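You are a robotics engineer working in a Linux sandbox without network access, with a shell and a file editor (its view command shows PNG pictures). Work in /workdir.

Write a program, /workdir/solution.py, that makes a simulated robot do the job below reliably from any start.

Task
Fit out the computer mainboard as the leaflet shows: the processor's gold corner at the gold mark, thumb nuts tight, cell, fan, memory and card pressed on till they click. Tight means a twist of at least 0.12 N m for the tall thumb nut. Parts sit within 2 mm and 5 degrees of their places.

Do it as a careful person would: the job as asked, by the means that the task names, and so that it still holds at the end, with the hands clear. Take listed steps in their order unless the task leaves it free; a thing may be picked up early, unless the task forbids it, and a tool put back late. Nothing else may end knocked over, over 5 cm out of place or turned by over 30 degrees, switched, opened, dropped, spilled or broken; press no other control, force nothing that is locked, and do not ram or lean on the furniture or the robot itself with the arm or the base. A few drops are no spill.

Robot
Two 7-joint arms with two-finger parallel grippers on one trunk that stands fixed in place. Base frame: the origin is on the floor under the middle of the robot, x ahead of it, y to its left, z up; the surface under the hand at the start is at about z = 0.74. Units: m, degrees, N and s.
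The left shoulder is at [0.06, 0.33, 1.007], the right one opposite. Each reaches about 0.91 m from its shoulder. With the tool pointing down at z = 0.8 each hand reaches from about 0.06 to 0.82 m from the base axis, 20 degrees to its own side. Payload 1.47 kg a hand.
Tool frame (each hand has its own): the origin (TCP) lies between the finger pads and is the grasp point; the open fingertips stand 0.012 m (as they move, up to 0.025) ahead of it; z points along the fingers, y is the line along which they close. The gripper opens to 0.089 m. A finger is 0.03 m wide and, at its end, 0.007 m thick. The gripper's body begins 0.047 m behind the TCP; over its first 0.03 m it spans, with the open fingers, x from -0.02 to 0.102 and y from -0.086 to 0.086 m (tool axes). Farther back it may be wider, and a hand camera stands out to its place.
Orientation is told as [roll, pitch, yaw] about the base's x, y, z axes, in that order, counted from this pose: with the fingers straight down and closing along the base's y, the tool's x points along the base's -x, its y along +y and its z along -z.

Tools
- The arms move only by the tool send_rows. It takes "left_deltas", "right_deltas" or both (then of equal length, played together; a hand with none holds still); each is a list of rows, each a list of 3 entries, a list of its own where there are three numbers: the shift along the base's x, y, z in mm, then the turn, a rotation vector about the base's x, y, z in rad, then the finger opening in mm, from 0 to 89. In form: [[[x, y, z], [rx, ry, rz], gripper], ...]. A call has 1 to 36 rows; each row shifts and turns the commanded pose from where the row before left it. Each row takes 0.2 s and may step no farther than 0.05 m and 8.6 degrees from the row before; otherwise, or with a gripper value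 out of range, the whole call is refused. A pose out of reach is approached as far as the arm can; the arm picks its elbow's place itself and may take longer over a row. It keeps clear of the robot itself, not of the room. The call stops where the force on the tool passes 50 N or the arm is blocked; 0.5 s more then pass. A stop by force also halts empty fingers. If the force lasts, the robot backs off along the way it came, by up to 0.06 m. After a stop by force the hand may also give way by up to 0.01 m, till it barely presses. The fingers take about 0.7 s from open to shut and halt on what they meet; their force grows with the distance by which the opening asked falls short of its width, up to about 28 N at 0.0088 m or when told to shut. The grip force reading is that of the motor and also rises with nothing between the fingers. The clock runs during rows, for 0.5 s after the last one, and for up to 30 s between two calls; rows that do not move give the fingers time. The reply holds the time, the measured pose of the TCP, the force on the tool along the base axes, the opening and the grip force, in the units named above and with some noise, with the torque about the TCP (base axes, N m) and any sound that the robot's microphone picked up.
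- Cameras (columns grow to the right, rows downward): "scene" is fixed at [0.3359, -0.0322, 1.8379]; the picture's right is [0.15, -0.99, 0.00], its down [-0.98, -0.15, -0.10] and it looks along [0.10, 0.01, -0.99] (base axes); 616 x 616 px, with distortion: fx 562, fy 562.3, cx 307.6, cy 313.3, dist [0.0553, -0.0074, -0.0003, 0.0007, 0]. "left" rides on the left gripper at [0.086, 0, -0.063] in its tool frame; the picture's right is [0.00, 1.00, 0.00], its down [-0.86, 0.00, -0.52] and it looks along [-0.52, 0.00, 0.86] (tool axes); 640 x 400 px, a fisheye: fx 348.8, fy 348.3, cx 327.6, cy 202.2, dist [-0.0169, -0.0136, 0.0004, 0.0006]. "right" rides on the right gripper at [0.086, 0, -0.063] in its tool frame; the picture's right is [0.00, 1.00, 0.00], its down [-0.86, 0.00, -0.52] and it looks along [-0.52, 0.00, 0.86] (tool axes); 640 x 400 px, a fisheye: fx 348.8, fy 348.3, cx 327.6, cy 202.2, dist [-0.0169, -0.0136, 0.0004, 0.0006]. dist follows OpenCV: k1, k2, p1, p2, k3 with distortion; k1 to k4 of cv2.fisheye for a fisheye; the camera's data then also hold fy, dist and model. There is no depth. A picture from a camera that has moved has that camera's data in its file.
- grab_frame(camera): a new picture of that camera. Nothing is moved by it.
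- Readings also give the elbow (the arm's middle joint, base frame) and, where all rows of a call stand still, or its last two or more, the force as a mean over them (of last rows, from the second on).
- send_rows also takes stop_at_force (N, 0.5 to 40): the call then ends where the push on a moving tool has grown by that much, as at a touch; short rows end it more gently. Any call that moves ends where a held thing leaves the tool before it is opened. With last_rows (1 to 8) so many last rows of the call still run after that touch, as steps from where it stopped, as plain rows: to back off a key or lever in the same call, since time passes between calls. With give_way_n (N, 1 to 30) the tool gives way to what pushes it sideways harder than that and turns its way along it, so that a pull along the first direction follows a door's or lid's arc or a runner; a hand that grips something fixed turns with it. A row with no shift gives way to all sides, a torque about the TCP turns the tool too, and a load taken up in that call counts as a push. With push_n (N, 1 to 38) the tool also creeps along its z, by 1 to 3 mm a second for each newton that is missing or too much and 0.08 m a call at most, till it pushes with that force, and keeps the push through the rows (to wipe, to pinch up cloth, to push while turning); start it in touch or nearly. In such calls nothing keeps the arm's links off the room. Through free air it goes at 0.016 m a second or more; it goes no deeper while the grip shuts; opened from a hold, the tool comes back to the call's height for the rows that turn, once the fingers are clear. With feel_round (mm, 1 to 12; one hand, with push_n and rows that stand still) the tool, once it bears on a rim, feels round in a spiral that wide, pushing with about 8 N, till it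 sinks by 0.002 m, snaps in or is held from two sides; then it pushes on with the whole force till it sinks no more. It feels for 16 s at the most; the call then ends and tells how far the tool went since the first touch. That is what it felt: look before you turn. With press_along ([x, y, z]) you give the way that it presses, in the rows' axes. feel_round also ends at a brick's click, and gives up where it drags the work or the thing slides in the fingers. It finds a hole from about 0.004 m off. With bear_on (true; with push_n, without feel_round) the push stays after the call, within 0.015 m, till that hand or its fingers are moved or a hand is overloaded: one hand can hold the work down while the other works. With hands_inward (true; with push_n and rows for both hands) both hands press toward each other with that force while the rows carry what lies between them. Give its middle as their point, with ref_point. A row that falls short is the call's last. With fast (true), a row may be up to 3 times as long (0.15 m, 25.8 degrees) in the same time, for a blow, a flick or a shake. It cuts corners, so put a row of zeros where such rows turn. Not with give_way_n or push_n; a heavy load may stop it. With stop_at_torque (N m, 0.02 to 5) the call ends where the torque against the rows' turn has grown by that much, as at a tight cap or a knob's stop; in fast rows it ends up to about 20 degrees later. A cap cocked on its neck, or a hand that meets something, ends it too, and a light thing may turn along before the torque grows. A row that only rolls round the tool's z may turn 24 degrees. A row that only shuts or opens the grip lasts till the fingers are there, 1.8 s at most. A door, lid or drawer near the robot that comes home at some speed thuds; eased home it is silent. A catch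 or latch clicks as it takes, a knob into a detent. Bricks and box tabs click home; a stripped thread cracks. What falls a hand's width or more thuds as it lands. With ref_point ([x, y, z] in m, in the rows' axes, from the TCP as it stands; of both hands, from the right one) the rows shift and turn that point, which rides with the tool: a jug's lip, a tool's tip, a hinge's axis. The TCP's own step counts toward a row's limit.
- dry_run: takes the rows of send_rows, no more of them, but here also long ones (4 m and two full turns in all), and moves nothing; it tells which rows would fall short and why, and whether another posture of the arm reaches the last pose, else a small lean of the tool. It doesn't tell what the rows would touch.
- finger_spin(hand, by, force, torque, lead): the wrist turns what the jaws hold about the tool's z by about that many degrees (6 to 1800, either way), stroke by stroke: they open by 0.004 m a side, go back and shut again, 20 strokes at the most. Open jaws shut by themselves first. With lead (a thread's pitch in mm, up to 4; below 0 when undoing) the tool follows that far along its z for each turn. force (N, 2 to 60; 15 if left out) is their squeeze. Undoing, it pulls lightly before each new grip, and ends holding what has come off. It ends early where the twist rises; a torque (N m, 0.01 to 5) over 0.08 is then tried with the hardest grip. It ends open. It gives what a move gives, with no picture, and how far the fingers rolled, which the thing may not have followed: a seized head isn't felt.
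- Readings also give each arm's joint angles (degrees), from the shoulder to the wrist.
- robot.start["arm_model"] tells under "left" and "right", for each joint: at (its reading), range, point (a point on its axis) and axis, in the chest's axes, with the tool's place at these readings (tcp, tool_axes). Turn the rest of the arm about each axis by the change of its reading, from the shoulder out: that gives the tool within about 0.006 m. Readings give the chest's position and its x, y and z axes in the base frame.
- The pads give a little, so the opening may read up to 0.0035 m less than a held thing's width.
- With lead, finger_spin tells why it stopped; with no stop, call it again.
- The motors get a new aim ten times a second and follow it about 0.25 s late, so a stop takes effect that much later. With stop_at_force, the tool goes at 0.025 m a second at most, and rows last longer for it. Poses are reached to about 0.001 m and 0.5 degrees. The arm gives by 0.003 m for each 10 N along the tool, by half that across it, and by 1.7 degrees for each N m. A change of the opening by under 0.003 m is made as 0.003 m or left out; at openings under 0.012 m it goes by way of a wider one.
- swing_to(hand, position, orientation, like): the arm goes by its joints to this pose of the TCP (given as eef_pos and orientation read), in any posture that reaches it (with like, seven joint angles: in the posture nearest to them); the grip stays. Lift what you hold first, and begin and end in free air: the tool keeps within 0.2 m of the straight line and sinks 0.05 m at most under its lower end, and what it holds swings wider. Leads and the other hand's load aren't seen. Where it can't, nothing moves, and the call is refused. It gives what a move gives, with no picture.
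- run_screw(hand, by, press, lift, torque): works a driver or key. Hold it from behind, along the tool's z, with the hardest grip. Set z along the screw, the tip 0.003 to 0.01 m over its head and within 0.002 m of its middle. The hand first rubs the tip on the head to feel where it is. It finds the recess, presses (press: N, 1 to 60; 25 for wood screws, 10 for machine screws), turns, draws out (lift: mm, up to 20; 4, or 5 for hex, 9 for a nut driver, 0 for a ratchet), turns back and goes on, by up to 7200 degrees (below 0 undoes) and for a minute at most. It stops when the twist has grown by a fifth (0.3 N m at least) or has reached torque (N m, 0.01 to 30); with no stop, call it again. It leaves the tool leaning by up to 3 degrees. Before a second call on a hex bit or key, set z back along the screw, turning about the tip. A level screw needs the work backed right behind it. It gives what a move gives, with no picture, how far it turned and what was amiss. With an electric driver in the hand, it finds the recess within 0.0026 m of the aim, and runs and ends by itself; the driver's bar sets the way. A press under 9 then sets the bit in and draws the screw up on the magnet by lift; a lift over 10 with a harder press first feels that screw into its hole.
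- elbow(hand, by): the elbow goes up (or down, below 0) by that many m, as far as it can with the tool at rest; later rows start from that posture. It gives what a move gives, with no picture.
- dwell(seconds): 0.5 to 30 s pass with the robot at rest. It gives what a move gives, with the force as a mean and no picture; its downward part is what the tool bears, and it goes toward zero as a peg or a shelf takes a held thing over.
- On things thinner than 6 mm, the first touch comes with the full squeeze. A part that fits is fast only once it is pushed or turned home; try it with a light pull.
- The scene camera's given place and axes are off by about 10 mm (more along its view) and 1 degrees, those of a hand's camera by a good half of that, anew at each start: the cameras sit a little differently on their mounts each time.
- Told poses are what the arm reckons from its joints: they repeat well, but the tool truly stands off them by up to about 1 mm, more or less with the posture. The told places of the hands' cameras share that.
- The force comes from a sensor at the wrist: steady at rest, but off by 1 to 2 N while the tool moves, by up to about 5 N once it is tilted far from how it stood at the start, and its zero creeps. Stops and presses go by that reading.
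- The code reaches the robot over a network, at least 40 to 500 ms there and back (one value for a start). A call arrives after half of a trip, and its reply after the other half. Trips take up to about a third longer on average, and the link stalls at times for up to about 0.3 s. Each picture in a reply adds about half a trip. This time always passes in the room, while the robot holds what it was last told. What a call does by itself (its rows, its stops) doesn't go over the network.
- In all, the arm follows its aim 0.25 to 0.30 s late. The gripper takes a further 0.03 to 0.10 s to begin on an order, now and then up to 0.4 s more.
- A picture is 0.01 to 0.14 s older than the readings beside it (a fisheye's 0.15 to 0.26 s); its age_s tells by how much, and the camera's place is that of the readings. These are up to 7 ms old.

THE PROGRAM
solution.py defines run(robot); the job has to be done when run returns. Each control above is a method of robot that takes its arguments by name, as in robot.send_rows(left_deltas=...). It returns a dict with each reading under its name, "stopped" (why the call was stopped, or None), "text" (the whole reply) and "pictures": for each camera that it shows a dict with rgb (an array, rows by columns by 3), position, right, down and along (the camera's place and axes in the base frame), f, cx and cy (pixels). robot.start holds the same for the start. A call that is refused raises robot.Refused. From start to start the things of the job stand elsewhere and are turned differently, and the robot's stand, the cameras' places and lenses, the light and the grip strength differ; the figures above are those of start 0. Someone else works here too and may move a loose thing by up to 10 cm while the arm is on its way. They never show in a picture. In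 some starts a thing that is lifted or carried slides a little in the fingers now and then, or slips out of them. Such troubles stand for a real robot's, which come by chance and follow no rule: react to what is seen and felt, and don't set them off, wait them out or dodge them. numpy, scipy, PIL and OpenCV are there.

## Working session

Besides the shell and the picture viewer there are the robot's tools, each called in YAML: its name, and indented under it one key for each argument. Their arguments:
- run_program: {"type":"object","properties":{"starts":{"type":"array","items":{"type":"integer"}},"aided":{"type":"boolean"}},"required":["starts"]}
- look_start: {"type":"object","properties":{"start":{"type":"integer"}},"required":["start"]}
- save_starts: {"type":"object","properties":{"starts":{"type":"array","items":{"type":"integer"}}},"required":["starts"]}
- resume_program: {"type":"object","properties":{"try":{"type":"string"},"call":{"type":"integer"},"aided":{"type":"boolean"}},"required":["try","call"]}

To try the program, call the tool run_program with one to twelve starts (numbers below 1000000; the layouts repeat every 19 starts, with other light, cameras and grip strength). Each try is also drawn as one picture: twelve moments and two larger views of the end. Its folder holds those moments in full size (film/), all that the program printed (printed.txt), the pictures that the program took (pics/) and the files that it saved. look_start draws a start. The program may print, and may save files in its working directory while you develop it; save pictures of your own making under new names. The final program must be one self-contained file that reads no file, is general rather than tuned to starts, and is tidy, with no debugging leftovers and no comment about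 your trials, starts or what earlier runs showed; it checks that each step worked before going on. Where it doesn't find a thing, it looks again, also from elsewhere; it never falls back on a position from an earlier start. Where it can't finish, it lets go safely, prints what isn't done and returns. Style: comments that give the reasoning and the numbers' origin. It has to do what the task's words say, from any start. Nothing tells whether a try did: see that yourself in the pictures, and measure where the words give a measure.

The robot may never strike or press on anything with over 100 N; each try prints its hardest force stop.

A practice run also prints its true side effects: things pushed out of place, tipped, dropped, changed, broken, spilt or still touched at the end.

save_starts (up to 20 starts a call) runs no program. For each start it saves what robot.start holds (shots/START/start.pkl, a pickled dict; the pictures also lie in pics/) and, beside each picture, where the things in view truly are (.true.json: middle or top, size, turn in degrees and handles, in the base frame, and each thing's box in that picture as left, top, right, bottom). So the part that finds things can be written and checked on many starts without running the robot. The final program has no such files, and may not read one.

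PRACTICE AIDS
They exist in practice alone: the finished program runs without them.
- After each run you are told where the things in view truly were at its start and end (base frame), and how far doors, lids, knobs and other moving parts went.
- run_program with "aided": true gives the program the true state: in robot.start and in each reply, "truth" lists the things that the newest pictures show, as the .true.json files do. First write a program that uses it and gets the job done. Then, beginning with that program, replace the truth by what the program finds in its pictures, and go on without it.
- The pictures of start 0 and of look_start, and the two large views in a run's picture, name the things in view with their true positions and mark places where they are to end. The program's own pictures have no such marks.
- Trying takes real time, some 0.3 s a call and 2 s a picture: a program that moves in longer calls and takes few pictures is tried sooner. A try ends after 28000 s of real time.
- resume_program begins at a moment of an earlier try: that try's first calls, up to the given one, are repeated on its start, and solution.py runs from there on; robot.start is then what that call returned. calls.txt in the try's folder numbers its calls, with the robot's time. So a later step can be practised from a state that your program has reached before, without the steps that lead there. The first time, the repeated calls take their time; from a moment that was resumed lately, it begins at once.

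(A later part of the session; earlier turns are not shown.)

```bash
cd /workdir; cat src/80_job.py
```

```text
# ---------------------------------------------------------------------------
# The job
# ---------------------------------------------------------------------------


class Seat:
    """Where the parts of a kind go on the board, and four heights of their foot there: clear of
    all that is in the way, low enough to have entered, where it is let go, and at home."""

    def __init__(self, places, clear, entered, release, home):
        self.places = [np.array(place, float) for place in places]
        self.clear, self.entered, self.release, self.home = clear, entered, release, home


# In the leaflet's order. The heights come from lowering each part till it touches.
SEATS = {
    PROCESSOR: Seat([SOCKET], 8, 6.8, 3.1, 3.1),
    CELL: Seat([HOLDER], 7, 4.2, 2.2, 1),
    SPACER: Seat(STUDS, 28.5, 20, 4, 0),
    SINK: Seat([SOCKET], 24, 12, 7.4, 7.4),
    NUT: Seat(STUDS, 28.5, 22, 18.7, 13.7),
    FAN: Seat([SOCKET], 49, 44.5, 41, 41),
    STICK: Seat([(x, 21.4) for x in MEMORY_SLOTS], 15, 10.5, 1, 1),
    CARD: Seat([(-22, CARD_SLOT)], 12, 5, 0.7, 0.7),
}
CLICKING = FAN, STICK, CARD

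# Big and plain things come first, so that they are blanked out when the small ones are sought.
SEARCH_ORDER = LEAFLET, PEG_MAT, CLIP_MAT, STICK, CARD, FAN, SINK, PROCESSOR, NUT, CELL, SPACER
# Small parts are first sought within this distance of the peg mat, on which they are laid out.
NEAR_PEG_MAT = {PROCESSOR: 120, NUT: 270, CELL: 110, SPACER: 280}
CONVINCING = 8  # the least evidence for a find

# Places for the hand cameras that together cover the table. The fingers hide a part of each
# picture, so when something is missing, the table is looked over again from shifted places.
SURVEY = np.array([(740, 60), (770, 400), (600, 360), (440, 420), (440, 270), (360, 120),
                   (750, -270), (580, -220), (420, -260), (340, -60)])
SURVEY_SHIFTS = (0, 0), (-60, 70), (50, -70)

# Offsets (mm) at which a part is tried in turn; the seats take a part from about 0.7 mm off.
TRIALS = [(0, 0), (0, 0), *circle(0, 0, 0.9, 4), *circle(0, 0, 1.8, 6)]

PITCH = 0.8  # mm a turn; the studs are M5


class Unfinished(Exception):
    """The job can't go on."""


class Job:
    def __init__(self, robot):
        self.robot, self.scene = robot, Scene()
        self.arms = Arm(robot, 'left'), Arm(robot, 'right')
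        self.free = {kind: list(seat.places) for kind, seat in SEATS.items()}  # the places not yet filled
        self.doubted = []  # finds that a closer look didn't bear out
        self.lost = []  # things that have left the fingers, where that was noticed

    def other(self, arm):
        return self.arms[arm is self.arms[0]]

    # -- Getting about --------------------------------------------------------

    def room(self, arm, tools):
        """The least room round the hand and its load at each of these poses."""
        other = self.other(arm)
        obstacles = np.concatenate([self.scene.solids(), other.solids_at(other.pose)])
        return gaps(arm.solids_at(np.asarray(tools)), obstacles).min((1, 2))

    def travel(self, arm, goal):
        """Goes up, swings across at the least height that leaves room all the way, and comes down."""
        ways = []
        for z in np.arange(min(arm.pose[2, 3], goal[2, 3]), 1100, 20):
            start, end = arm.raised(arm.pose, z), arm.raised(goal, z)
            first, last = arm.chain.solve([start, end])
            if np.isfinite(last).all():
                path = np.linspace(np.where(np.isnan(first), arm.joints, first), last, 30)
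                ways.append((self.room(arm, arm.chain.forward(path)[0]).min(), start, end))
                if ways[-1][0] > 14:
                    break
        room, start, end = max(ways, key=lambda way: way[0], default=(0, None, None))
        if room <= 3:
            raise Setback(f'the {arm.name} arm has no free way')
        if apart(start, arm.pose)[0] > 1:
            arm.move(start)
        try:
            arm.swing(end)
        except self.robot.Refused as refusal:
            raise Setback(f'the {arm.name} arm has no free way: {refusal}')
        arm.move(goal)

    def park(self, arm):
        if apart(arm.pose, arm.parking)[0] > 10:
            self.travel(arm, arm.parking)

    def look_down(self, x, y, z=1000.0, arm=None):
        """A picture from over this place, or from as near as the arm on that side gets."""
        arm = arm or self.arms[bool(y < 0)]
        self.park(self.other(arm))
        arm.jaws = 20.0  # at this opening the fingers hide the least
        # Farther to the right, the forearm would come near the wall beside the table.
        self.travel(arm, arm.raised(overhead(np.clip(x, 330, 780), np.clip(y, -300, 560), z), 0))
        return arm.look()

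    # -- Calibrating ----------------------------------------------------------

    def calibrate(self, arm):
        """Finds the board, and from it how the camera really sits on this hand."""
        side = 1 if arm.name == 'left' else -1
        for x, y in (560, 30 + 40 * side), (660, 30 + 40 * side), (620, 30 - 60 * side), (520, 30 + 160 * side):
            views = [self.look_down(x, y, 1080, arm)]
            board = board_in(views[0])
            if board is None:
                continue
            sightings = [(views[0].tool, inv(views[0].pose) @ board)]
            arm.camera.mount, board = hand_and_eye(sightings, levelled(board))
            self.scene.board = levelled(board)
            # Turning the tool tells where the camera sits, and shifting it tells how it is turned.
            for yaw, aside in (45, 35), (130, -35), (-130, 35), (-45, -35):
                out = board[:2, 3] + (-25, aside) - arm.chain.shoulder[:2]
                place = arm.chain.shoulder[:2] + out * min(1, 660 / norm(out))
                self.travel(arm, shift(*place, TABLE_Z + TRAY + 95) @ hand(np.degrees(np.arctan2(out[1], out[0])) + yaw))
                view = arm.look()
                seen = board_near(view, board, 24)
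                if seen is not None:
                    views.append(view)
                    sightings.append((view.tool, inv(view.pose) @ seen))
                    arm.camera.mount, board = hand_and_eye(sightings, board)
            if len(views) < 4:
                continue
            # The pictures tell heights to only about 2 mm; a touch tells them far better.
            too_high = self.touch_table(arm, bare_spots(views, board)) - TABLE_Z
            board, agreement = polish(arm.camera, views, shift(z=too_high) @ levelled(board))
            if agreement > 0.6:
                arm.camera.balance = arm.camera.balance * colour_balance(views, board)
                arm.count_heights_from(too_high)
                self.scene.board = levelled(board)
                return
        raise Unfinished('the mainboard was not found')

    def touch_table(self, arm, spots):
        """The table's height as this arm reads it."""
        for spot in spots[:30:6]:
            arm.jaws = 0.0
            touching = shift(*spot) @ hand(0) @ shift(z=-tip_z(0))
            self.travel(arm, shift(z=60) @ touching)
            if not arm.steer(shift(z=5) @ touching, pace=3, stop_at_force=5):
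                arm.send(arm.still(12), push_n=4)
            height = arm.pose[2, 3] - tip_z(0)
            arm.move(shift(z=60) @ touching)
            if abs(height - TABLE_Z) < 2.5:  # else something lies there; the cell is the thinnest, at 3.2 mm
                return height
        return TABLE_Z

    # -- Keeping track of things ----------------------------------------------

    def missing(self, kind):
        return (len(self.free[kind]) if kind in SEATS else 1) - len(self.scene.loose(kind))

    def find(self, kind, views, areas):
        """Adds the best match from the first of these areas that has a good one to the scene."""
        known = self.scene.known() + [thing for thing in self.doubted if thing.kind is kind]
        for centre, radius in areas:
            thing = search(kind, views, self.scene.floor, known, centre, radius)
            if thing and thing.evidence > CONVINCING:
                self.scene.things.append(thing)
                return thing
        return None

    def survey(self, places):
        """Looks the table over from these places, and finds whatever is missing from the scene."""
        views = [self.look_down(x, y) for x, y in places]
        board = place_of(self.scene.board)
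        for kind in SEARCH_ORDER:
            areas = [(board + (190, 0, 0), 200)] if kind is LEAFLET else [(board, 700)]
            if kind in NEAR_PEG_MAT:
                areas[:0] = [(place_of(mat.pose), NEAR_PEG_MAT[kind] + more)
                             for mat in self.scene.loose(PEG_MAT) for more in (0, 150)]
            while self.missing(kind) > 0 and self.find(kind, views, areas):
                pass

    def seek(self, thing):
        """Looks for a thing that is no longer where it was, and may lie a hand's width away."""
        place = thing.middle
        views = [self.look_down(place[0] + ahead, place[1] + aside, 980) for ahead, aside in ((-20, 50), (-20, -50))]
        return self.find(thing.kind, views, [(place, 60), (place, 150), (place, 260)])

    def examine(self, arm, thing, hover):
        """The thing as it shows from the hover and from beside it, or None if it is gone."""
        beside = np.array([shift(z=25) @ hover @ shift(*offset) for offset in ((0, 40), (0, -40), (30, 0), (-30, 0), (0, 0))])
        self.travel(arm, beside[(arm.reaches(beside) & (self.room(arm, beside) > 10)).argmax()])
        views = [arm.look()]
        arm.move(hover)
        views.append(arm.look())
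        for radius, least in (10, 0), (130, 0.55):
            seen = search(thing.kind, views, self.scene.floor, self.scene.known(but=thing), thing.middle, radius)
            if seen and seen.share > least:
                return seen
        return None

    def sight_board(self, arm):
        """Takes a picture, and brings the board's pose up to date from it."""
        view = arm.look()
        bare = view.without(self.scene.fitted() + ([arm.held] if arm.load else []))
        board = levelled(self.scene.board)
        seen, agreement = refine(BOARD, [bare], board, [5, 5, 0.5, 0.1, 0.1, 3], (10, 6, 4, 3, 2))
        if agreement < 0.4:
            seen = board_near(bare, board, 110)
            if seen is None:
                raise Setback('the mainboard is not where it was')
        self.scene.board = seen
        return view

    def sight_load(self, arm, views):
        """Brings the held thing's pose in the hand up to date. The other hand's camera may join in;
        returns the thing's pose as that arm reckons it, since the two differ by about a millimetre."""
        pads = shift(z=tip_z(arm.grip.width) - 4)
        before = arm.load.pose

        def in_tool(x):
            return pads @ step(x[:6]) @ inv(pads) @ before

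        def own(x):
            return inv(arm.camera.mount) @ in_tool(x)

        sightings = [(view, arm.load.kind.shape, own) if view.camera is arm.camera else
                     (view.without([arm], 0), arm.load.kind.shape,
                      lambda x, view=view: inv(view.pose) @ shift(*x[6:]) @ arm.pose @ in_tool(x)) for view in views]
        x, counts = adjust(sightings, [1.5, 0.3, 0.7, 0.4, 2, 0.4, 0.8, 0.8, 0.8], (8, 5, 3, 2))
        arm.load.pose = in_tool(x)
        return shift(*x[6:]) @ arm.held.pose

    # -- Taking a part --------------------------------------------------------

    def choose(self, kind):
        """The part of this kind that is easiest to fit, and the plan for it."""
        places = np.array([shift(*place, SEATS[kind].release) for place in self.free[kind]])
        for offset in None, *SURVEY_SHIFTS[::-1]:
            if offset:
                self.scene.things = [thing for thing in self.scene.things if thing.kind is not kind]
                self.survey(SURVEY + offset)
            best = None
            for thing in self.scene.loose(kind):
                plan = plan_for(self.scene, self.arms, thing, places)
                if plan and (not best or plan.cost < best[1].cost):
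                    best = thing, plan
                if best and best[1].cost < DETOUR:
                    break
            if best:
                return best
            if offset:
                self.doubted.clear()
        raise Unfinished(f'the {kind.name} lies where neither hand can take it' if self.scene.loose(kind) else f'no {kind.name} was found')

    def pick_up(self, thing, plan):
        arm, grip, kind = plan.arm, plan.grip, thing.kind
        self.park(self.other(arm))
        arm.jaws = grip.open
        seen = self.examine(arm, thing, shift(z=HOVER) @ plan.start @ grip.pose)
        self.scene.things.remove(thing)
        if not seen:
            self.doubted.append(thing)
            self.seek(thing)
            raise Setback(f'the {kind.name} is not where it was')
        seen.pose = kind.aligned(seen.pose, plan.start)
        tool = seen.pose @ grip.pose
        distance, angle = apart(seen.pose, plan.start)
        if distance > 8 or angle > 15 or np.isinf(effort(arm, tool[None], gripper(grip.open, grip.width), self.scene.solids())[0]):
            self.scene.things.append(seen)
            raise Setback(f'the {kind.name} lies otherwise than it did')
        blocked = arm.steer(shift(z=HOVER - 10) @ tool) or arm.steer(shift(z=8) @ tool, pace=3, stop_at_force=5)
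        if not blocked:
            if arm.steer(shift(z=-1.5 * grip.feel) @ tool, pace=0.6, stop_at_force=3):
                blocked = arm.pose[2, 3] > tool[2, 3] + 3
                arm.move(shift(z=0.5) @ arm.pose)
        if blocked or not arm.take_hold(seen, grip):
            arm.set_jaws(grip.open)
            arm.move(shift(z=HOVER) @ tool)
            self.seek(seen)
            raise Setback(f'the fingers did not get hold of the {kind.name}')
        arm.move(shift(z=20) @ arm.aim, pace=5)
        arm.move(shift(z=HOVER - 20) @ arm.aim)

    def hand_over(self, giver, taker, hold, given, taken):
        kind = giver.load.kind
        self.travel(giver, given @ inv(giver.load.pose))
        views = [giver.look()]
        self.sight_load(giver, views)
        taker.jaws = hold.open
        tool = kind.aligned(giver.held.pose, taken) @ hold.pose
        self.travel(taker, tool @ shift(z=-80))
        taker.move(tool @ shift(z=-30))
        part = Thing(kind, kind.aligned(self.sight_load(giver, views + [taker.look()]), taken), giver.load.rest)
        tool = part.pose @ hold.pose
        taker.steer(tool @ shift(z=-20))
        if taker.steer(tool, pace=1.5, stop_at_force=5) or not taker.take_hold(part, hold):
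            taker.set_jaws(hold.open)
            taker.move(tool @ shift(z=-80))
            raise Setback(f'the {taker.name} hand did not get hold of the {kind.name}')
        giver.release(giver.grip.open)
        giver.move(giver.aim @ shift(z=-30), pace=10)
        self.sight_load(taker, [taker.look(), giver.look()])
        giver.move(giver.aim @ shift(z=-50))
        self.park(giver)

    def put_down(self, arm, goal):
        """Lays the held thing on the table at this pose."""
        tool = goal @ inv(arm.load.pose)
        self.travel(arm, shift(z=HOVER) @ tool)
        self.sight_load(arm, [arm.look()])
        tool = goal @ inv(arm.load.pose)
        if not arm.steer(shift(z=8) @ tool, pace=3, stop_at_force=5):
            arm.steer(shift(z=-4) @ tool, pace=0.7, stop_at_force=3)
        thing = arm.held
        arm.release(arm.grip.open)
        arm.move(shift(z=HOVER) @ arm.pose)
        self.scene.things.append(thing)

    # -- Fitting a part -------------------------------------------------------

    def insert(self, arm, place):
        """Lowers the held part into its seat, given as a pose on the board, and lets go."""
        kind = arm.load.kind
        seat = SEATS[kind]

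        def tool(height, offset=(0, 0)):
            return self.scene.board @ shift(*offset, height - place[2, 3]) @ place @ inv(arm.load.pose)

        self.travel(arm, tool(seat.clear + 25))
        self.sight_load(arm, [self.sight_board(arm)])
        for offset in TRIALS:
            arm.move(tool(seat.clear + 12))
            arm.steer(tool(seat.clear + 7))
            self.sight_load(arm, [self.sight_board(arm)])
            arm.steer(tool(seat.clear + 3, offset))
            arm.steer(tool(seat.clear, offset))
            lowest = seat.entered - 1 if kind in CLICKING else seat.release - 1
            arm.steer(tool(lowest, offset), pace=0.7, stop_at_force=4)
            if (inv(self.scene.board) @ arm.held.pose)[2, 3] < seat.entered and (kind not in CLICKING or arm.press()):
                arm.release(arm.grip.release)
                arm.move(shift(z=10) @ arm.pose, pace=3)
                arm.move(shift(z=HOVER - 10) @ arm.aim)
                return
            arm.move(shift(z=seat.clear + 3 - (inv(self.scene.board) @ arm.held.pose)[2, 3]) @ arm.pose, pace=3)
        raise Setback(f'the {kind.name} does not go in')

    def press_cell(self, arm, cell):
        """The fingers that hold the cell would land on its holder, so it is pressed with their tips."""
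        ways = choices([arm], CELL, [cell], FINGERTIPS, self.scene.solids())
        (_, grip), (_, cell) = min(ways.items(), key=lambda way: way[1][0])
        arm.jaws = 0.0
        self.travel(arm, shift(z=20) @ cell @ grip.pose)
        arm.steer(shift(z=3) @ cell @ grip.pose, pace=3, stop_at_force=5)
        clicked = arm.press()
        arm.move(shift(z=HOVER) @ cell @ grip.pose)
        return clicked

    def stroke_for(self, nut):
        """The arm and the tool's poses, 7.5 degrees apart and clockwise, for the best stroke at this nut."""
        best = np.inf, None, None, None
        turns = np.array([turn(z=-angle) for angle in np.arange(0, 360, 7.5)])
        for arm, grip in itertools.product(self.arms, (grip for grip in GRIPS[NUT] if grip.use == FIT)):
            tools = nut @ turns @ grip.pose
            cost = effort(arm, tools, gripper(grip.open, grip.width), self.scene.solids())
            for first, count in itertools.product(range(len(turns)), (29, 23, 17, 13, 9, 6)):
                run = (first + np.arange(count)) % len(turns)
                total = cost[run].max() + grip.cost + 60 / count + (arm.pose[2, 3] > 950)
                if total < best[0]:
                    best = total, arm, grip, tools[run]
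        if best[1] is None:
            raise Unfinished('neither hand can turn the thumb nut')
        return best[1:]

    def tighten(self, place):
        """Runs the nut down its stud stroke by stroke, and tightens it."""
        seat = SEATS[NUT]
        arm, grip, tools = self.stroke_for(self.scene.board @ shift(*place, seat.release))
        self.park(self.other(arm))
        arm.jaws = grip.open
        before = self.scene.board
        self.travel(arm, shift(z=25) @ tools[0])
        self.sight_board(arm)
        tools = self.scene.board @ inv(before) @ tools
        arm.steer(shift(z=14) @ tools[0])
        if arm.steer(tools[0], pace=1.5, stop_at_force=5):
            raise Setback('the fingers do not get round the thumb nut')
        upright = tools[0, 2, 2] < -0.999
        turned, stops = 0.0, 0
        while stops < 3:
            if turned > 9 * 360:
                raise Setback('the thumb nut does not come tight')
            arm.set_jaws(grip.shut)
            if abs(arm.opening - grip.width) > 3.5:
                raise Setback('the thumb nut is not on its stud')
            # The twist is asked with a margin, and slowly, as the arm follows its stop 0.25 s late.
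            pace = 3 if stops else 7.5 if not upright else 22.5 if turned < 5 * 360 else 15
            angle = min(7.5 * (len(tools) - 1), 36 * pace)
            start, count = arm.pose, int(np.ceil(angle / pace))
            sunk = min(turned / 360 * PITCH, seat.release - seat.home)
            sinks = min((turned + angle) / 360 * PITCH, seat.release - seat.home) - sunk
            axis = arm.aim if upright else arm.aim @ inv(grip.pose) @ shift(z=40)
            stopped = arm.orbit(axis, -angle, -sinks, count, stop_at_torque=0.2 if stops else 0.1)
            stops = stops + 1 if stopped else 0
            if stopped:
                angle = (yaw_of(start) - yaw_of(arm.pose) + 20) % 360 - 20
            turned += angle
            arm.set_jaws(grip.open)
            if stops < 3:
                arm.orbit(arm.aim if upright else axis, angle, 0, int(np.ceil(abs(angle) / (22.5 if upright else 7.5) + 1e-3)))
                if stopped:
                    arm.steer(shift(z=-sunk) @ tools[0])
        arm.move(shift(z=HOVER) @ arm.pose)
        return arm

    def in_place(self, arm, kind, place):
        """Whether a picture shows the part at home."""
        view = self.sight_board(arm)
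        home = self.scene.board @ place
        pose, agreement = refine(kind.shape, [view], home, [1.5, 1.5, 1, 1, 1, 2])
        distance, angle = apart(kind.aligned(pose, home), home)
        return agreement > 0.3 and distance < 2 and angle < 5

    def fit(self, kind):
        """Fits one more part of this kind, or, if none lies well for that, lays one down anew."""
        thing, plan = self.choose(kind)
        self.pick_up(thing, plan)
        arm = plan.arm
        if not plan.final:
            self.put_down(arm, plan.goal)
            return
        place = inv(self.scene.board) @ plan.goal
        if plan.handover:
            self.hand_over(arm, *plan.handover)
            arm = plan.handover[0]
        self.insert(arm, place)
        home = shift(z=SEATS[kind].home - place[2, 3]) @ place
        if kind is CELL and not self.press_cell(arm, self.scene.board @ place):
            raise Setback('the cell does not click')
        if kind is NUT:
            arm = self.tighten(place[:2, 3])
        self.in_place(arm, kind, home)
        self.scene.mounted.append((kind, home))
        self.free[kind] = [free for free in self.free[kind] if norm(free - place[:2, 3]) > 3]

    def recover(self):
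        """Frees the hands, and finds again what has fallen."""
        for arm in self.arms:
            if arm.load:
                self.put_down(arm, resting_place(self.scene, arm))
        while self.lost:
            self.seek(self.lost.pop())

    def work(self):
        for arm in reversed(self.arms):
            self.calibrate(arm)
        self.survey(SURVEY)
        for kind in SEATS:
            setbacks = 0
            while self.free[kind]:
                try:
                    self.recover()
                    self.fit(kind)
                except Setback as setback:
                    print(f'{setback}; trying again')
                    if isinstance(setback, Slipped):
                        self.lost.append(setback.thing)
                    setbacks += 1
                    if setbacks > 10:
                        raise Unfinished(setback)


def run(robot):
    job = Job(robot)
    try:
        job.work()
    except (Unfinished, Setback) as reason:
        print(f'Stopped, as {reason}. Not done:', ', '.join(f'{len(free)} x {kind.name}' for kind, free in job.free.items() if free))
    for arm in job.arms:
        job.park(arm)
```

```bash
cd /workdir; cat devrun.py rec.py lg rv.py dev.py; du -sh runs; df -h /workdir | tail -1; nproc
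```

```text
"""Development wrapper: runs the concatenated sources with logging."""
import os
os.environ['OMP_NUM_THREADS']='1'; os.environ['OPENBLAS_NUM_THREADS']='1'
import glob,sys,types,pickle,time,traceback,functools
import numpy as np, cv2
cv2.setNumThreads(1)
np.set_printoptions(precision=1,suppress=True,linewidth=200)
SRC=''.join(open(f).read() for f in sorted(glob.glob('/workdir/src/*.py')))
open('snapshot.py','w').write(SRC)
M=types.ModuleType('main'); sys.modules['main']=M; exec(compile(SRC,os.path.abspath('snapshot.py'),'exec'),M.__dict__)
from main import *
from rec import Rec,log
NAMES={PROCESSOR:'processor',CELL:'coin cell',SPACER:'nylon spacer',SINK:'finned heat sink',NUT:'tall thumb nut',FAN:'square fan',STICK:'memory stick',CARD:'network card'}
S=types.SimpleNamespace(r=None,job=None,last=None,stack=[],views=[])
def ps(p): return '%s yaw %.1f tilt %.1f'%(place_of(p).round(1),yaw_of(p),tilt_of(p))
def tr(thing):
    T=[t for t in S.r.truth or [] if t['name']==NAMES.get(thing.kind)]
    if not T: return ''
    t=min(T,key=lambda t:norm(np.multiply(t['centre'],1000)-thing.middle))
    return ' TRUE-mid %s tilt %s yaw %s'%((np.multiply(t['centre'],1000)-thing.middle).round(1),t.get('tilt'),t.get('yaw'))
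def ts(t): return 'None' if t is None else '%s %s share %.2f ev %.0f rest %d'%(t.kind.name,ps(t.pose),t.share,t.evidence,t.kind.rests.index(t.rest))+tr(t)
def gname(kind,g): return 'g%d(w%.0f c%.1f)'%(GRIPS[kind].index(g),g.width,g.cost)
def wrap(owner,name,before=None,after=None):
    f=getattr(owner,name)
    @functools.wraps(f)
    def g(*a,**k):
        S.stack.append(name); t=time.process_time()
        try:
            if before: before(*a,**k)
            r=f(*a,**k)
        finally: S.stack.pop()
        S.cpu=time.process_time()-t
        if after: after(r,*a,**k)
        return r
    setattr(owner,name,g)
def keep(r,*a,**k): S.last=r
def seen(v,arm):
    j=S.job
    S.views.append(dict(n=S.r.n,arm=arm.name,tool=v.tool,pose=arm.pose,opening=v.opening,mount=arm.camera.mount,balance=arm.camera.balance,stack=list(S.stack),truth=S.r.truth,focus=v.focus,centre=v.centre,dist=v.dist,
        board=j.scene.board,loads={a.name:(a.load.kind.name,a.load.pose,GRIPS[a.load.kind].index(a.grip),a.pose) for a in j.arms if a.load},
        things=[(t.kind.name,t.pose,t.kind.rests.index(t.rest)) for t in j.scene.things],mounted=[(k.name,p) for k,p in j.scene.mounted]))
    with open('views.pkl','ab') as f: pickle.dump(S.views.pop(),f)
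wrap(M,'adjust',after=keep); wrap(Arm,'look',after=seen)
wrap(M,'polish',after=lambda r,c,*a:log('@ polish',ps(r[0]),'%.2f'%r[1],place_of(inv(STATED_MOUNT)@c.mount)))
wrap(Job,'touch_table',after=lambda r,*a:log('@ table %.2f'%r))
wrap(Job,'calibrate',before=lambda j,a:log('@ calibrate',a.name))
wrap(Job,'find',after=lambda r,j,k,*a:log('@ find',k.name if r is None else '',ts(r),'%.0fs'%S.cpu))
wrap(Job,'survey',before=lambda j,p:log('@ survey',len(p)))
wrap(Job,'seek',before=lambda j,t:log('@ seek',t.kind.name,t.middle))
def chosen(r,j,kind):
    t,p=r; log('@ PLAN',kind.name,t.middle,p.arm.name,gname(kind,p.grip),'> '+gname(kind,p.handover[1]) if p.handover else '','' if p.final else 'STAGE','cost %.1f'%p.cost,'to',place_of(inv(j.scene.board)@p.goal),'%.0fs'%S.cpu,time.strftime('%H:%M:%S'))
wrap(Job,'choose',after=chosen)
wrap(Job,'examine',after=lambda r,j,a,t,h:log('@ examine',ts(r),'moved',None if r is None else r.middle-t.middle))
def boarded(r,j,a):
    log('@ board',ps(j.scene.board),'%.2f of %d'%(share(S.last[1]),S.last[1][0][0]),S.last[0])
wrap(Job,'sight_board',after=boarded)
wrap(Job,'sight_load',after=lambda r,j,a,v:log('@ load',S.last[0],' '.join('%d/%d'%(m,n) for n,m in S.last[1]),'foot',place_of(inv(j.scene.board)@a.held.pose),tr(a.held)))
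wrap(Arm,'take_hold',after=lambda r,a,t,g:log('@ hold',r,'%.1f of %.1f'%(a.opening,g.width),place_of(a.load.pose@g.pose) if r else ''))
def foot(a): return ps(inv(S.job.scene.board)@a.held.pose) if a.load else ''
wrap(Arm,'press',before=lambda a:log('@ press from',foot(a)),after=lambda r,a:log('@ pressed',r,foot(a)))
wrap(Arm,'release',before=lambda a,o:log('@ release',foot(a)))
wrap(Arm,'steer',after=lambda r,a,p,**k:log('@ lowered',r,foot(a)) if 'insert' in S.stack and k.get('stop_at_force') else None)
wrap(Job,'stroke_for',after=lambda r,j,n:log('@ stroke',r[0].name,gname(NUT,r[1]),len(r[2])))
wrap(Job,'in_place',after=lambda r,j,a,k,p:log('@ IN PLACE',k.name,r,S.last[0],'%d/%d'%tuple(S.last[1][0][::-1]),tr(Thing(k,j.scene.board@p))))
M.print=lambda *a:(log('@ PRINT',*a),print(*a))
for n in ('pick_up','hand_over','put_down','insert','press_cell','tighten'): wrap(Job,n,before=lambda *a,n=n:log('@',n))
init=Job.__init__
def new(j,robot): S.job=j; init(j,robot)
Job.__init__=new
def run(robot):
    S.r=Rec(robot); t=time.time(); pickle.dump({k:v for k,v in robot.start.items() if k!='pictures'},open('start.pkl','wb'))
    try: M.run(S.r)
    except Exception: log('@ CRASH',traceback.format_exc()); print(traceback.format_exc()[-600:])
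    log('@ END left:',{k.name:len(f) for k,f in S.job.free.items() if f},'calls',S.r.n,'%.0f s wall, %.0f s cpu'%(time.time()-t,time.process_time()),'%d MB'%(__import__('resource').getrusage(0).ru_maxrss/1024))
import pickle,numpy as np,time
def log(*a):
    with open('log.txt','a') as f: print(*a,file=f)
class Rec:
    """logs the calls of a development run"""
    def __init__(s,robot):
        s.r=robot; s.Refused=robot.Refused; s.start=dict(robot.start); s.n=0; s.pics=0; s.truth=robot.start.get('truth')
        if 'arm_model' not in s.start:
            st=pickle.load(open('/workdir/shots/0/start.pkl','rb')); s.start['arm_model']=st['arm_model']; log('no arm model')
    def __getattr__(s,k):
        f=getattr(s.r,k)
        def call(**kw):
            s.n+=1; t=time.time()
            try: r=f(**kw)
            except s.Refused as e: log('#%d'%s.n,k,'REFUSED',e); raise
            if r.get('truth'): s.truth=r['truth']
            if k=='grab_frame': log('#%d'%s.n,'pic',kw['camera']); return r
            n=kw.get('hand') or ('left' if 'left_deltas' in kw else 'right'); rows=kw.get(n+'_deltas')
            arg={a:b for a,b in kw.items() if 'deltas' not in a and a not in('hand','position','orientation','like')}
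            what='%d rows %s %.0fdeg g%.1f'%(len(rows),np.round(np.sum([x[0] for x in rows],0),1),np.degrees(np.linalg.norm(np.sum([x[1] for x in rows],0))),rows[-1][2]) if rows else ''
            extra=[l for l in r['text'].split('\n') if l and not l.startswith(('left_','right_','chest','clock','stops so','left joints','right joints'))]
            extra=[l.replace('the force on the tool changed by as much as was asked','FORCE').split('; the commanded pose')[0] for l in extra]
            if n+'_eef_pos' in r:
                log('#%d t=%.0f'%(s.n,r['clock']),n[0].upper(),k[:5],what,arg or '','->',np.round(np.array(r[n+'_eef_pos'])*1000,1).tolist(),r[n+'_orientation'],'F',r[n+'_ft_force'],'T',r[n+'_wrist_torque'],'o%.1f'%(r[n+'_opening']*1000),r[n+'_finger_force'],'q',np.round(r[n+'_joint angles']).astype(int).tolist(),extra or '','(%.1fs)'%(time.time()-t))
            else: log('#%d'%s.n,k,extra)
            return r
        return call
#!/bin/bash
# lg run[_startN] [from] [to]
r=${1%%_*}; s=${1#*_}; [ "$s" = "$1" ] && s='*'
f=$(ls -d /workdir/runs/$(printf %03d $r)_start$s | head -1)/log.txt
grep -v '^#[0-9]* pic' $f | sed -e 's/send_ //; s/ rows / /; s/, /,/g; s/([0-9.]*s)$//; s/ t=[0-9]*//; s/stop_at_force/F/; s/ 0deg//; s/  */ /g; s/\[ /[/g; s/ \]/]/g' | sed -e "${NOQ:-s/ q \[[^]]*\]//}" | grep -E "${G:-.}" | cut -c1-${W:-220} | sed -n "${2:-1},${3:-\$}p"
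"""views of a development run, rebuilt offline"""
import os
os.environ['OMP_NUM_THREADS']='1'; os.environ['OPENBLAS_NUM_THREADS']='1'
from dev import *
KS={k.name:k for k in vars(main).values() if isinstance(k,Kind)}
def rdir(r):
    a,b=str(r).split('_'); return '/workdir/runs/%03d_start%s'%(int(a),b)
def recs(r):
    out=[]
    with open(rdir(r)+'/views.pkl','rb') as f:
        while True:
            try: out.append(pickle.load(f))
            except EOFError: break
    files=sorted((p for p in glob.glob(rdir(r)+'/pics/*.png') if not os.path.basename(p).startswith('000_')),key=lambda p:int(os.path.basename(p).split('_')[0]))
    for d,p in zip(out,files):
        d['file']=p; assert d['arm'] in p
    return out[:len(files)]
def view(d,mount=None,balance=None):
    c=Camera(); c.mount=d['mount'] if mount is None else mount; c.balance=d['balance'] if balance is None else balance
    v=View(dict(rgb=np.array(Image.open(d['file']).convert('RGB')),f=d['focus'][0],fy=d['focus'][1],cx=d['centre'][0],cy=d['centre'][1],dist=d['dist']),d['tool'],d['opening'],c)
    v.d=d; return v
def scene(d):
    s=Scene(); s.board=d['board']; s.things=[Thing(KS[n],p,KS[n].rests[r]) for n,p,r in d['things']]; s.mounted=[(KS[n],p) for n,p in d['mounted']]; return s
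def near(R,n): return min(R,key=lambda d:abs(d['n']-n))
class Fake: pass
def arms(r):
    f=Fake(); f.start=pickle.load(open(rdir(r)+'/start.pkl','rb')); return Arm(f,'left'),Arm(f,'right')
def lab(im,t): 
    im=np.ascontiguousarray(im); cv2.putText(im,t,(3,14),0,0.5,(255,255,0)); return im
if __name__=='__main__':
    R=recs(sys.argv[1]); ds=[near(R,int(n)) for n in sys.argv[2:]]
    save('/workdir/v/rv.png',tile([lab(view(d).raw,'%d %s %s'%(d['n'],d['arm'],'/'.join(d['stack']))) for d in ds],2 if len(ds)>1 else 1))
import glob,pickle,sys,copy,time
src=''.join(open(f).read() for f in sorted(glob.glob('/workdir/src/*.py')))
open('/workdir/main.py','w').write(src)
sys.path.insert(0,'/workdir')
from main import *
import main
from PIL import Image
np.set_printoptions(precision=2,suppress=True,linewidth=170)
def save(path,im): Image.fromarray(np.ascontiguousarray(np.clip(im,0,255).astype(np.uint8))).save(path)
def tile(ims,cols):
    h=max(i.shape[0] for i in ims); w=max(i.shape[1] for i in ims)
    W=np.zeros((h*((len(ims)+cols-1)//cols),w*cols,3),np.uint8)
    for j,i in enumerate(ims):
        if i.ndim==2: i=np.dstack([i]*3)
        W[(j//cols)*h:(j//cols)*h+i.shape[0],(j%cols)*w:(j%cols)*w+i.shape[1]]=np.clip(i,0,255)
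    return W
def draw(view,items,scale=2,crop=None,size=None,label=''):
    """items: (shape,pose) in base frame; green=match, red=miss"""
    pts=[];res=[]
    for shape,pose in items:
        pieces,px,nr=view.outline(shape,inv(view.pose)@pose)
        if not len(pieces): continue
        off,st=view.edges_near(pieces,px,nr,2); ok=np.clip(st/CLEAR_EDGE-0.5,0,1)*np.clip(2-1.4*np.abs(off),0,1)>0.5
        res.append((px,nr,ok)); pts.append(px)
    x0,y0,x1,y1=0,0,640,400
    if crop is not None and pts:
        P=np.vstack(pts); c=(P.min(0)+P.max(0))/2; h=max((P.max(0)-P.min(0)).max()/2+crop,20)
        x0,y0,x1,y1=int(c[0]-h),int(c[1]-h),int(c[0]-h)+int(2*h),int(c[1]-h)+int(2*h)
    if size: scale=size/(x1-x0)
    M=np.array([[scale,0,-x0*scale],[0,scale,-y0*scale]],float)
    im=cv2.warpAffine(view.raw,M,(int((x1-x0)*scale),int((y1-y0)*scale)),flags=cv2.INTER_CUBIC)
    for px,nr,ok in res:
        for p,n,o in zip(px,nr,ok):
            q=(p-[x0,y0])*scale; t=n[::-1]*[1,-1]*1.5
            cv2.line(im,tuple(np.int32((q-t)*16)),tuple(np.int32((q+t)*16)),(0,255,0) if o else (255,0,255),1,cv2.LINE_AA,4)
    cv2.putText(im,label,(3,14),0,0.45,(255,255,0))
    return im
from scipy.optimize import least_squares
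def fitdims(make,p0,vp,reaches=(4,3,2,2),sig=2.0,fixed=()):
    """make(p)->Shape with constant piece count; vp: list of (view, pose)"""
    p=np.array(p0,float); p0=p.copy(); n0=len(make(p).pieces)
    for reach in reaches:
        S=make(p); base=S.pieces[:,0].copy(); J=[]
        for i in range(len(p)):
            for e in (0.01,-0.01):
                q=p.copy(); q[i]+=e; T=make(q)
                if len(T.pieces)==len(base): break
            J.append((T.pieces[:,0]-base)/e)
        J=np.array(J); key={tuple(pc.ravel()):i for i,pc in enumerate(S.pieces)}
        F=[]
        for v,pose in vp:
            rel=inv(v.pose)@pose; pc,px,nr=v.outline(S,rel)
            if not len(pc): continue
            off,st=v.edges_near(pc,px,nr,reach); ok=st>CLEAR_EDGE; idx=np.array([key[tuple(a.ravel())] for a in pc])[ok]
            F.append((v,rel,idx,(px+off[:,None]*nr)[ok],nr[ok]))
        def f(d):
            P=base+np.einsum('i,inj->nj',d,J)
            return np.concatenate([np.sum((v.pixels(apply(rel,P[idx]))-e)*nr,1) for v,rel,idx,e,nr in F]+[(p+d-p0)/np.where(np.isin(np.arange(len(p)),fixed),0.001,sig)*0.3])
        r=least_squares(f,np.zeros(len(p)),loss='cauchy',f_scale=0.4); p=p+r.x
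    return p,np.median(np.abs(r.fun)),len(r.fun)
def ortho(view,pose,x0,x1,y0,y1,res=0.25,grid=10,label=''):
    """plane z=0 of pose; x right, y up"""
    u,w=np.meshgrid(np.arange(x0,x1,res),np.arange(y1,y0,-res))
    P=apply(inv(view.pose)@pose,np.stack([u,w,0*u],-1)); px=view.pixels(P).astype(np.float32)
    im=cv2.remap(view.raw,px[...,0],px[...,1],cv2.INTER_CUBIC)
    if grid:
        for x in np.arange(np.ceil(x0/grid)*grid,x1,grid):
            for y in np.arange(np.ceil(y0/grid)*grid,y1,grid):
                c=(int(round((x-x0)/res)),int(round((y1-y)/res))); cv2.drawMarker(im,c,(255,0,255) if x and y else (0,255,255),cv2.MARKER_CROSS,4)
    cv2.putText(im,label,(3,14),0,0.45,(255,255,0))
    return im
def zsweep(views,pose,x,y,r,z0,z1,dz=0.2):
    best=[]
    for z in np.arange(z0,z1,dz):
        ps=[ortho(v,pose@shift(z=z),x-r,x+r,y-r,y+r,0.3,0).astype(float) for v in views]
        ps=[p-p.mean((0,1)) for p in ps]; ps=np.array([p.ravel()/norm(p) for p in ps]); n=len(ps)
        best.append((round(((ps@ps.T).sum()-n)/(n*n-n),2),round(z,1)))
    m=max(b[0] for b in best)
    return m,round(np.mean([b[1] for b in best if b[0]==m]),1)
1.8G	runs
/dev/vda        252G  3.3G   78G   5% /
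2
```

```bash
cd /workdir; G='@' W=200 ./lg 22_2 | grep -n -E 'tighten|stroke|PRINT|IN PLACE|PLAN' | sed -n 1,70p
```

```text
26:@ PLAN processor [609.2 205.7 753.8] left g4(w30 c1.3) cost 2.9 to [-18. 32. 3.1] 0s 05:33:57
38:@ IN PLACE processor False [1.2 -1.6 -0.4 0. -0.2 0.] 39/184 TRUE-mid [0.3 0.4 45.3] tilt 0 yaw -96.0
39:@ PLAN cell [609.2 290.4 752.6] left g0(w20 c0.0) cost 1.3 to [-58. -42. 2.2] 0s 05:35:14
54:@ IN PLACE cell True [0. 0.1 0.1 0. 0. -0.] 24/24 TRUE-mid [0.8 -0.5 0.3] tilt 0 yaw -127.0
55:@ PLAN spacer [511.9 179.5 746.3] left g0(w12 c0.0) cost 0.3 to [19.5 -5.5 4.] 1s 05:36:12
67:@ IN PLACE spacer True [0.4 0.1 -0.1 -0. 0.1 0.] 41/56 TRUE-mid [0.9 -0.5 -0.5] tilt 0 yaw 106.0
68:@ PLAN spacer [536.6 297.6 746.1] left g0(w12 c0.0) cost 2.5 to [-55.5 -5.5 4.] 1s 05:36:59
80:@ IN PLACE spacer True [0.1 -0.3 -0. 0.1 0. 0.] 35/56 TRUE-mid [0.6 -0.3 -0.2] tilt 0 yaw 59.0
81:@ PLAN spacer [495. 41.2 746.7] left g2(w12 c2.7) cost 5.6 to [19.5 69.5 4.] 1s 05:37:57
93:@ IN PLACE spacer True [0.6 -0.6 -0.1 0. 0.1 0.] 46/56 TRUE-mid [1.4 -0.5 -0.4] tilt 0 yaw 54.0
94:@ PLAN spacer [706.4 180.7 750.2] left g3(w12 c4.0) cost 14.0 to [-55.5 69.5 4.] 2s 05:38:55
106:@ IN PLACE spacer True [-0.5 -0. 0. -0. 0. 0.] 41/56 TRUE-mid [0.2 -0. -0.5] tilt 0 yaw -103.0
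107:@ PLAN heat sink [492.2 -105.6 759.3] left g5(w56 c1.3) cost 2.7 to [-18. 32. 7.4] 0s 05:39:48
119:@ IN PLACE heat sink True [-0. 0.1 0.3 0.2 0.2 -0.1] 211/274 TRUE-mid [0.6 -0.9 -0.4] tilt 0 yaw -96.0
120:@ PLAN thumb nut [749.5 172.5 750.5] left g11(w10 c1.3) > g0(w18 c0.0) cost 3.9 to [19.5 -5.5 18.7] 1s 05:40:47
129:@ PRINT the left arm was stopped: stopped in row 4 (right hand): the held thing left the tool; the commanded pose is now the measured one; trying again
131:@ PRINT the thumb nut has slipped out of the fingers; trying again
134:@ PLAN thumb nut [422.2 -98.8 748.7] left g11(w10 c1.3) > g0(w18 c0.0) cost 2.5 to [19.5 -5.5 18.7] 7s 05:42:18
151:@ tighten
152:@ stroke right g0(w18 c0.0) 29
155:@ IN PLACE thumb nut True [0. -0.1 0.2 0.2 0. -0.] 44/66 TRUE-mid [0.3 -1.4 0.4] tilt 0 yaw -48.0
156:@ PLAN thumb nut [722.5 276.5 750.8] left g34(w18 c0.0) STAGE cost 11.6 to [65.3 -221.8 -11.4] 7s 05:48:04
163:@ PLAN thumb nut [439.2 -0.4 748.1] right g11(w10 c1.3) > g0(w18 c0.0) cost 2.3 to [-55.5 -5.5 18.7] 3s 05:49:01
180:@ tighten
181:@ stroke left g0(w18 c0.0) 29
184:@ IN PLACE thumb nut True [0.1 -0.2 0.1 0.1 -0. -0.] 55/68 TRUE-mid [0.9 -0.3 0.4] tilt 0 yaw -150.0
185:@ PLAN thumb nut [859.1 257.3 747.4] left g8(w10 c5.3) > g2(w18 c2.7) cost 14.1 to [19.5 69.5 18.7] 2s 05:53:30
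190:@ PRINT the left arm has no free way: it found no way there; nothing moved; trying again
194:@ PLAN thumb nut [440.4 -0.6 748.2] right g11(w10 c1.3) > g1(w18 c1.3) cost 3.3 to [-55.5 69.5 18.7] 1s 05:54:13
211:@ tighten
212:@ stroke left g2(w18 c2.7) 13
214:@ PRINT the thumb nut is not on its stud; trying again
215:@ PLAN thumb nut [719.1 354.5 749.1] left g19(w10 c5.0) > g2(w18 c2.7) cost 15.7 to [19.5 69.5 18.7] 1s 06:02:14
220:@ PRINT the left arm has no free way: it found no way there; nothing moved; trying again
224:@ PLAN thumb nut [440.3 -0.4 747.] right g11(w10 c1.3) > g1(w18 c1.3) cost 3.5 to [-55.5 69.5 18.7] 0s 06:03:05
273:@ PRINT the thumb nut does not go in; trying again
277:@ PLAN thumb nut [439.4 0.1 757.9] left g1(w18 c1.3) cost 2.7 to [-55.5 69.5 18.7] 0s 06:08:56
280:@ PRINT the thumb nut lies otherwise than it did; trying again
281:@ PLAN thumb nut [438.2 -6.8 762.5] left g1(w18 c1.3) cost 2.7 to [-55.5 69.5 18.7] 0s 06:09:03
295:@ tighten
296:@ stroke left g2(w18 c2.7) 17
299:@ IN PLACE thumb nut True [-0.1 -0.1 0.1 0. 0.1 0.1] 42/59 TRUE-mid [0.7 -0.1 0.4] tilt 0 yaw -23.0
302:@ PLAN thumb nut [574.9 243. 753.7] left g11(w10 c1.3) > g2(w18 c2.7) cost 4.6 to [19.5 69.5 18.7] 5s 06:13:53
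305:@ PRINT the thumb nut lies otherwise than it did; trying again
306:@ PLAN thumb nut [577.1 248.5 766.2] left g2(w18 c2.7) cost 5.3 to [19.5 69.5 18.7] 0s 06:14:09
309:@ PRINT the thumb nut lies otherwise than it did; trying again
310:@ PLAN thumb nut [579.8 241.1 751.2] left g11(w10 c1.3) > g2(w18 c2.7) cost 6.4 to [19.5 69.5 18.7] 0s 06:14:18
313:@ PRINT the thumb nut lies otherwise than it did; trying again
314:@ PLAN thumb nut [577.6 245.3 746.4] left g12(w10 c2.7) > g2(w18 c2.7) cost 16.3 to [19.5 69.5 18.7] 0s 06:14:27
319:@ PRINT the thumb nut is not where it was; trying again
320:@ PRINT Stopped,as the thumb nut is not where it was. Not done: 1 x thumb nut,1 x fan,2 x memory stick,1 x card
```

```bash
cd /workdir; NOQ='s/xxxx//' W=260 ./lg 22_5 | tail -12; NOQ='s/xxxx//' W=260 ./lg 22_6 | tail -8; cat shots/5/pics/*scene*.true.json | head -c 1500; ls shots/5 shots/5/pics
```

```text
#64 L 3 [0. 0. 0.] g20.0 -> [329.7,380.0,980.3] [-0.1,0.2,179.8] F [0.2,0.0,0.1] T [0.0,0.03,0.0] o20.1 0.1 q [-10,-41,0,150,0,71,-10] 
#65 R swing -> [709.2,-269.8,902.8] [-0.3,30.8,179.7] F [-0.3,0.5,-0.2] T [-0.07,-0.07,-0.04] o0.0 19.5 q [5,22,0,111,-10,16,14] 
#66 R 3 [0. 0. 0.] g20.0 -> [708.9,-270.0,902.6] [-0.3,30.9,179.7] F [-0.1,0.3,-0.3] T [-0.04,-0.04,-0.03] o20.1 0.1 q [5,22,0,112,-10,16,14] 
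#68 R swing -> [538.7,-220.3,902.4] [0.2,31.0,180.0] F [0.0,0.1,-0.1] T [-0.02,-0.01,-0.02] o20.1 0.0 q [12,-4,-1,145,-34,10,43] 
#69 R 3 [0. 0. 0.] g20.0 -> [538.7,-220.3,902.5] [0.2,31.0,180.0] F [0.1,0.1,-0.2] T [-0.02,-0.01,-0.01] o20.1 0.1 q [12,-4,-1,145,-34,10,43] 
#71 R swing -> [378.5,-259.9,901.9] [0.2,31.1,180.0] F [0.1,-0.1,0.3] T [0.01,0.04,0.0] o20.1 0.0 q [12,-44,1,177,-20,18,31] 
#72 R 3 [0. 0. 0.] g20.0 -> [379.0,-260.0,902.1] [0.2,31.0,-180.0] F [0.1,0.3,0.0] T [-0.04,0.0,-0.03] o20.1 0.0 q [12,-44,1,176,-20,18,31] 
#74 R swing -> [374.1,-238.4,900.8] [0.0,30.0,179.9] F [-0.1,0.2,0.0] T [-0.03,-0.02,-0.02] o20.1 0.1 q [16,-42,2,175,-23,20,37] ['the right forearm leant on something,up to 20 N','stopped (right hand): the arm was blocked'] 
@ PRINT Stopped,as the right arm was stopped: stopped (right hand): the arm was blocked; the commanded pose is now the measured one. Not done: 1 x processor,1 x cell,4 x spacer,1 x heat sink,4 x thumb nut,1 x fan,2 x memory stick,1 x card
#75 R swing -> [330.5,-320.0,980.4] [0.0,0.3,180.0] F [-0.1,0.7,-0.3] T [-0.1,-0.01,-0.01] o20.1 0.1 q [2,-42,0,150,0,72,2] 
#76 R 3 [0. 0. 0.] g20.0 -> [330.4,-319.8,980.2] [0.0,0.1,180.0] F [0.0,0.6,-0.4] T [-0.1,-0.01,-0.01] o20.1 0.1 q [2,-42,0,150,0,72,2] 
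@ END left: {'processor': 1,'cell': 1,'spacer': 4,'heat sink': 1,'thumb nut': 4,'fan': 1,'memory stick': 2,'card': 1} calls 76 166 s wall,2 s cpu 179 MB
#69 R 3 [0. 0. 0.] g20.0 -> [538.4,-219.8,901.9] [0.1,30.8,-179.8] F [-0.5,-0.5,0.2] T [0.07,-0.05,0.03] o20.0 0.1 q [11,-4,0,145,-33,10,42] 
#71 R swing -> [377.5,-259.9,901.2] [0.1,31.2,179.8] F [-0.6,-0.3,0.2] T [0.04,-0.06,0.01] o20.0 0.0 q [12,-44,1,177,-21,18,32] 
#72 R 3 [0. 0. 0.] g20.0 -> [378.3,-259.6,901.5] [0.1,31.1,179.8] F [-0.5,-0.2,0.4] T [0.03,-0.04,0.0] o20.0 0.1 q [12,-44,1,177,-21,18,32] 
#74 R swing -> [374.4,-235.8,901.2] [-0.4,29.7,179.7] F [-0.1,-0.2,0.4] T [0.03,0.0,0.0] o20.0 0.0 q [17,-42,2,175,-22,20,37] ['the right forearm leant on something,up to 15 N','stopped (right hand): the arm was blocked'] 
@ PRINT Stopped,as the right arm was stopped: stopped (right hand): the arm was blocked; the commanded pose is now the measured one. Not done: 1 x processor,1 x cell,4 x spacer,1 x heat sink,4 x thumb nut,1 x fan,2 x memory stick,1 x card
#75 R swing -> [330.0,-320.0,980.1] [0.1,0.3,-179.9] F [-0.1,0.1,0.0] T [-0.01,-0.02,0.0] o20.0 0.1 q [2,-42,0,150,0,72,2] ['the right forearm leant on something,up to 4 N'] 
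#76 R 3 [0. 0. 0.] g20.0 -> [329.9,-320.0,980.0] [0.2,0.2,-179.9] F [-0.1,-0.1,0.3] T [0.02,-0.02,0.0] o20.0 0.1 q [2,-42,0,150,0,72,2] 
@ END left: {'processor': 1,'cell': 1,'spacer': 4,'heat sink': 1,'thumb nut': 4,'fan': 1,'memory stick': 2,'card': 1} calls 76 170 s wall,3 s cpu 179 MB
{"time_s": 0.0, "things": [{"name": "computer mainboard", "centre": [0.583, 0.095, 0.761], "size": [0.212, 0.212, 0.043], "yaw": 86.0, "tilt": 0, "foot_top_z": [0.74, 0.783], "box": [227, 342, 428, 430]}, {"name": "processor", "centre": [0.56, 0.305, 0.753], "size": [0.037, 0.037, 0.004], "yaw": -90.0, "tilt": 0, "foot_top_z": [0.751, 0.755], "box": [197, 418, 240, 439]}, {"name": "finned heat sink", "centre": [0.38, -0.037, 0.759], "size": [0.089, 0.089, 0.039], "yaw": -39.0, "tilt": 0, "foot_top_z": [0.74, 0.779], "box": [458, 370, 542, 416]}, {"name": "nylon spacer", "centre": [0.497, 0.242, 0.746], "size": [0.012, 0.012, 0.012], "yaw": 135.0, "tilt": 0, "foot_top_z": [0.74, 0.752], "box": [286, 427, 295, 440]}, {"name": "nylon spacer", "centre": [0.592, 0.455, 0.75], "size": [0.012, 0.012, 0.012], "yaw": -160.0, "tilt": 0, "foot_top_z": [0.744, 0.756], "box": [86, 455, 99, 470]}, {"name": "nylon spacer", "centre": [0.494, 0.392, 0.746], "size": [0.012, 0.012, 0.012], "yaw": -54.0, "tilt": 0, "foot_top_z": [0.74, 0.752], "box": [184, 471, 196, 487]}, {"name": "nylon spacer", "centre": [0.396, 0.262, 0.746], "size": [0.012, 0.012, 0.012], "yaw": 52.0, "tilt": 0, "foot_top_z": [0.74, 0.752], "box": [332, 464, 343, 479]}, {"name": "coin cell", "centre": [0.56, 0.39, 0.753], "size": [0.02, 0.02, 0.003], "yaw": -90.0, "tilt": 0, "foot_top_z": [0.751, 0.754], "box": [149, 445, 168, 457]}, {"name": "tall thumb nut", "centre": [0.821, 0.373, 0.747], "size": [0.018, 0.018, 0.045], shots/5:
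pics
start.pkl

shots/5/pics:
000_left.json
000_left.png
000_left.true.json
000_right.json
000_right.png
000_right.true.json
000_scene.json
000_scene.png
000_scene.true.json
```

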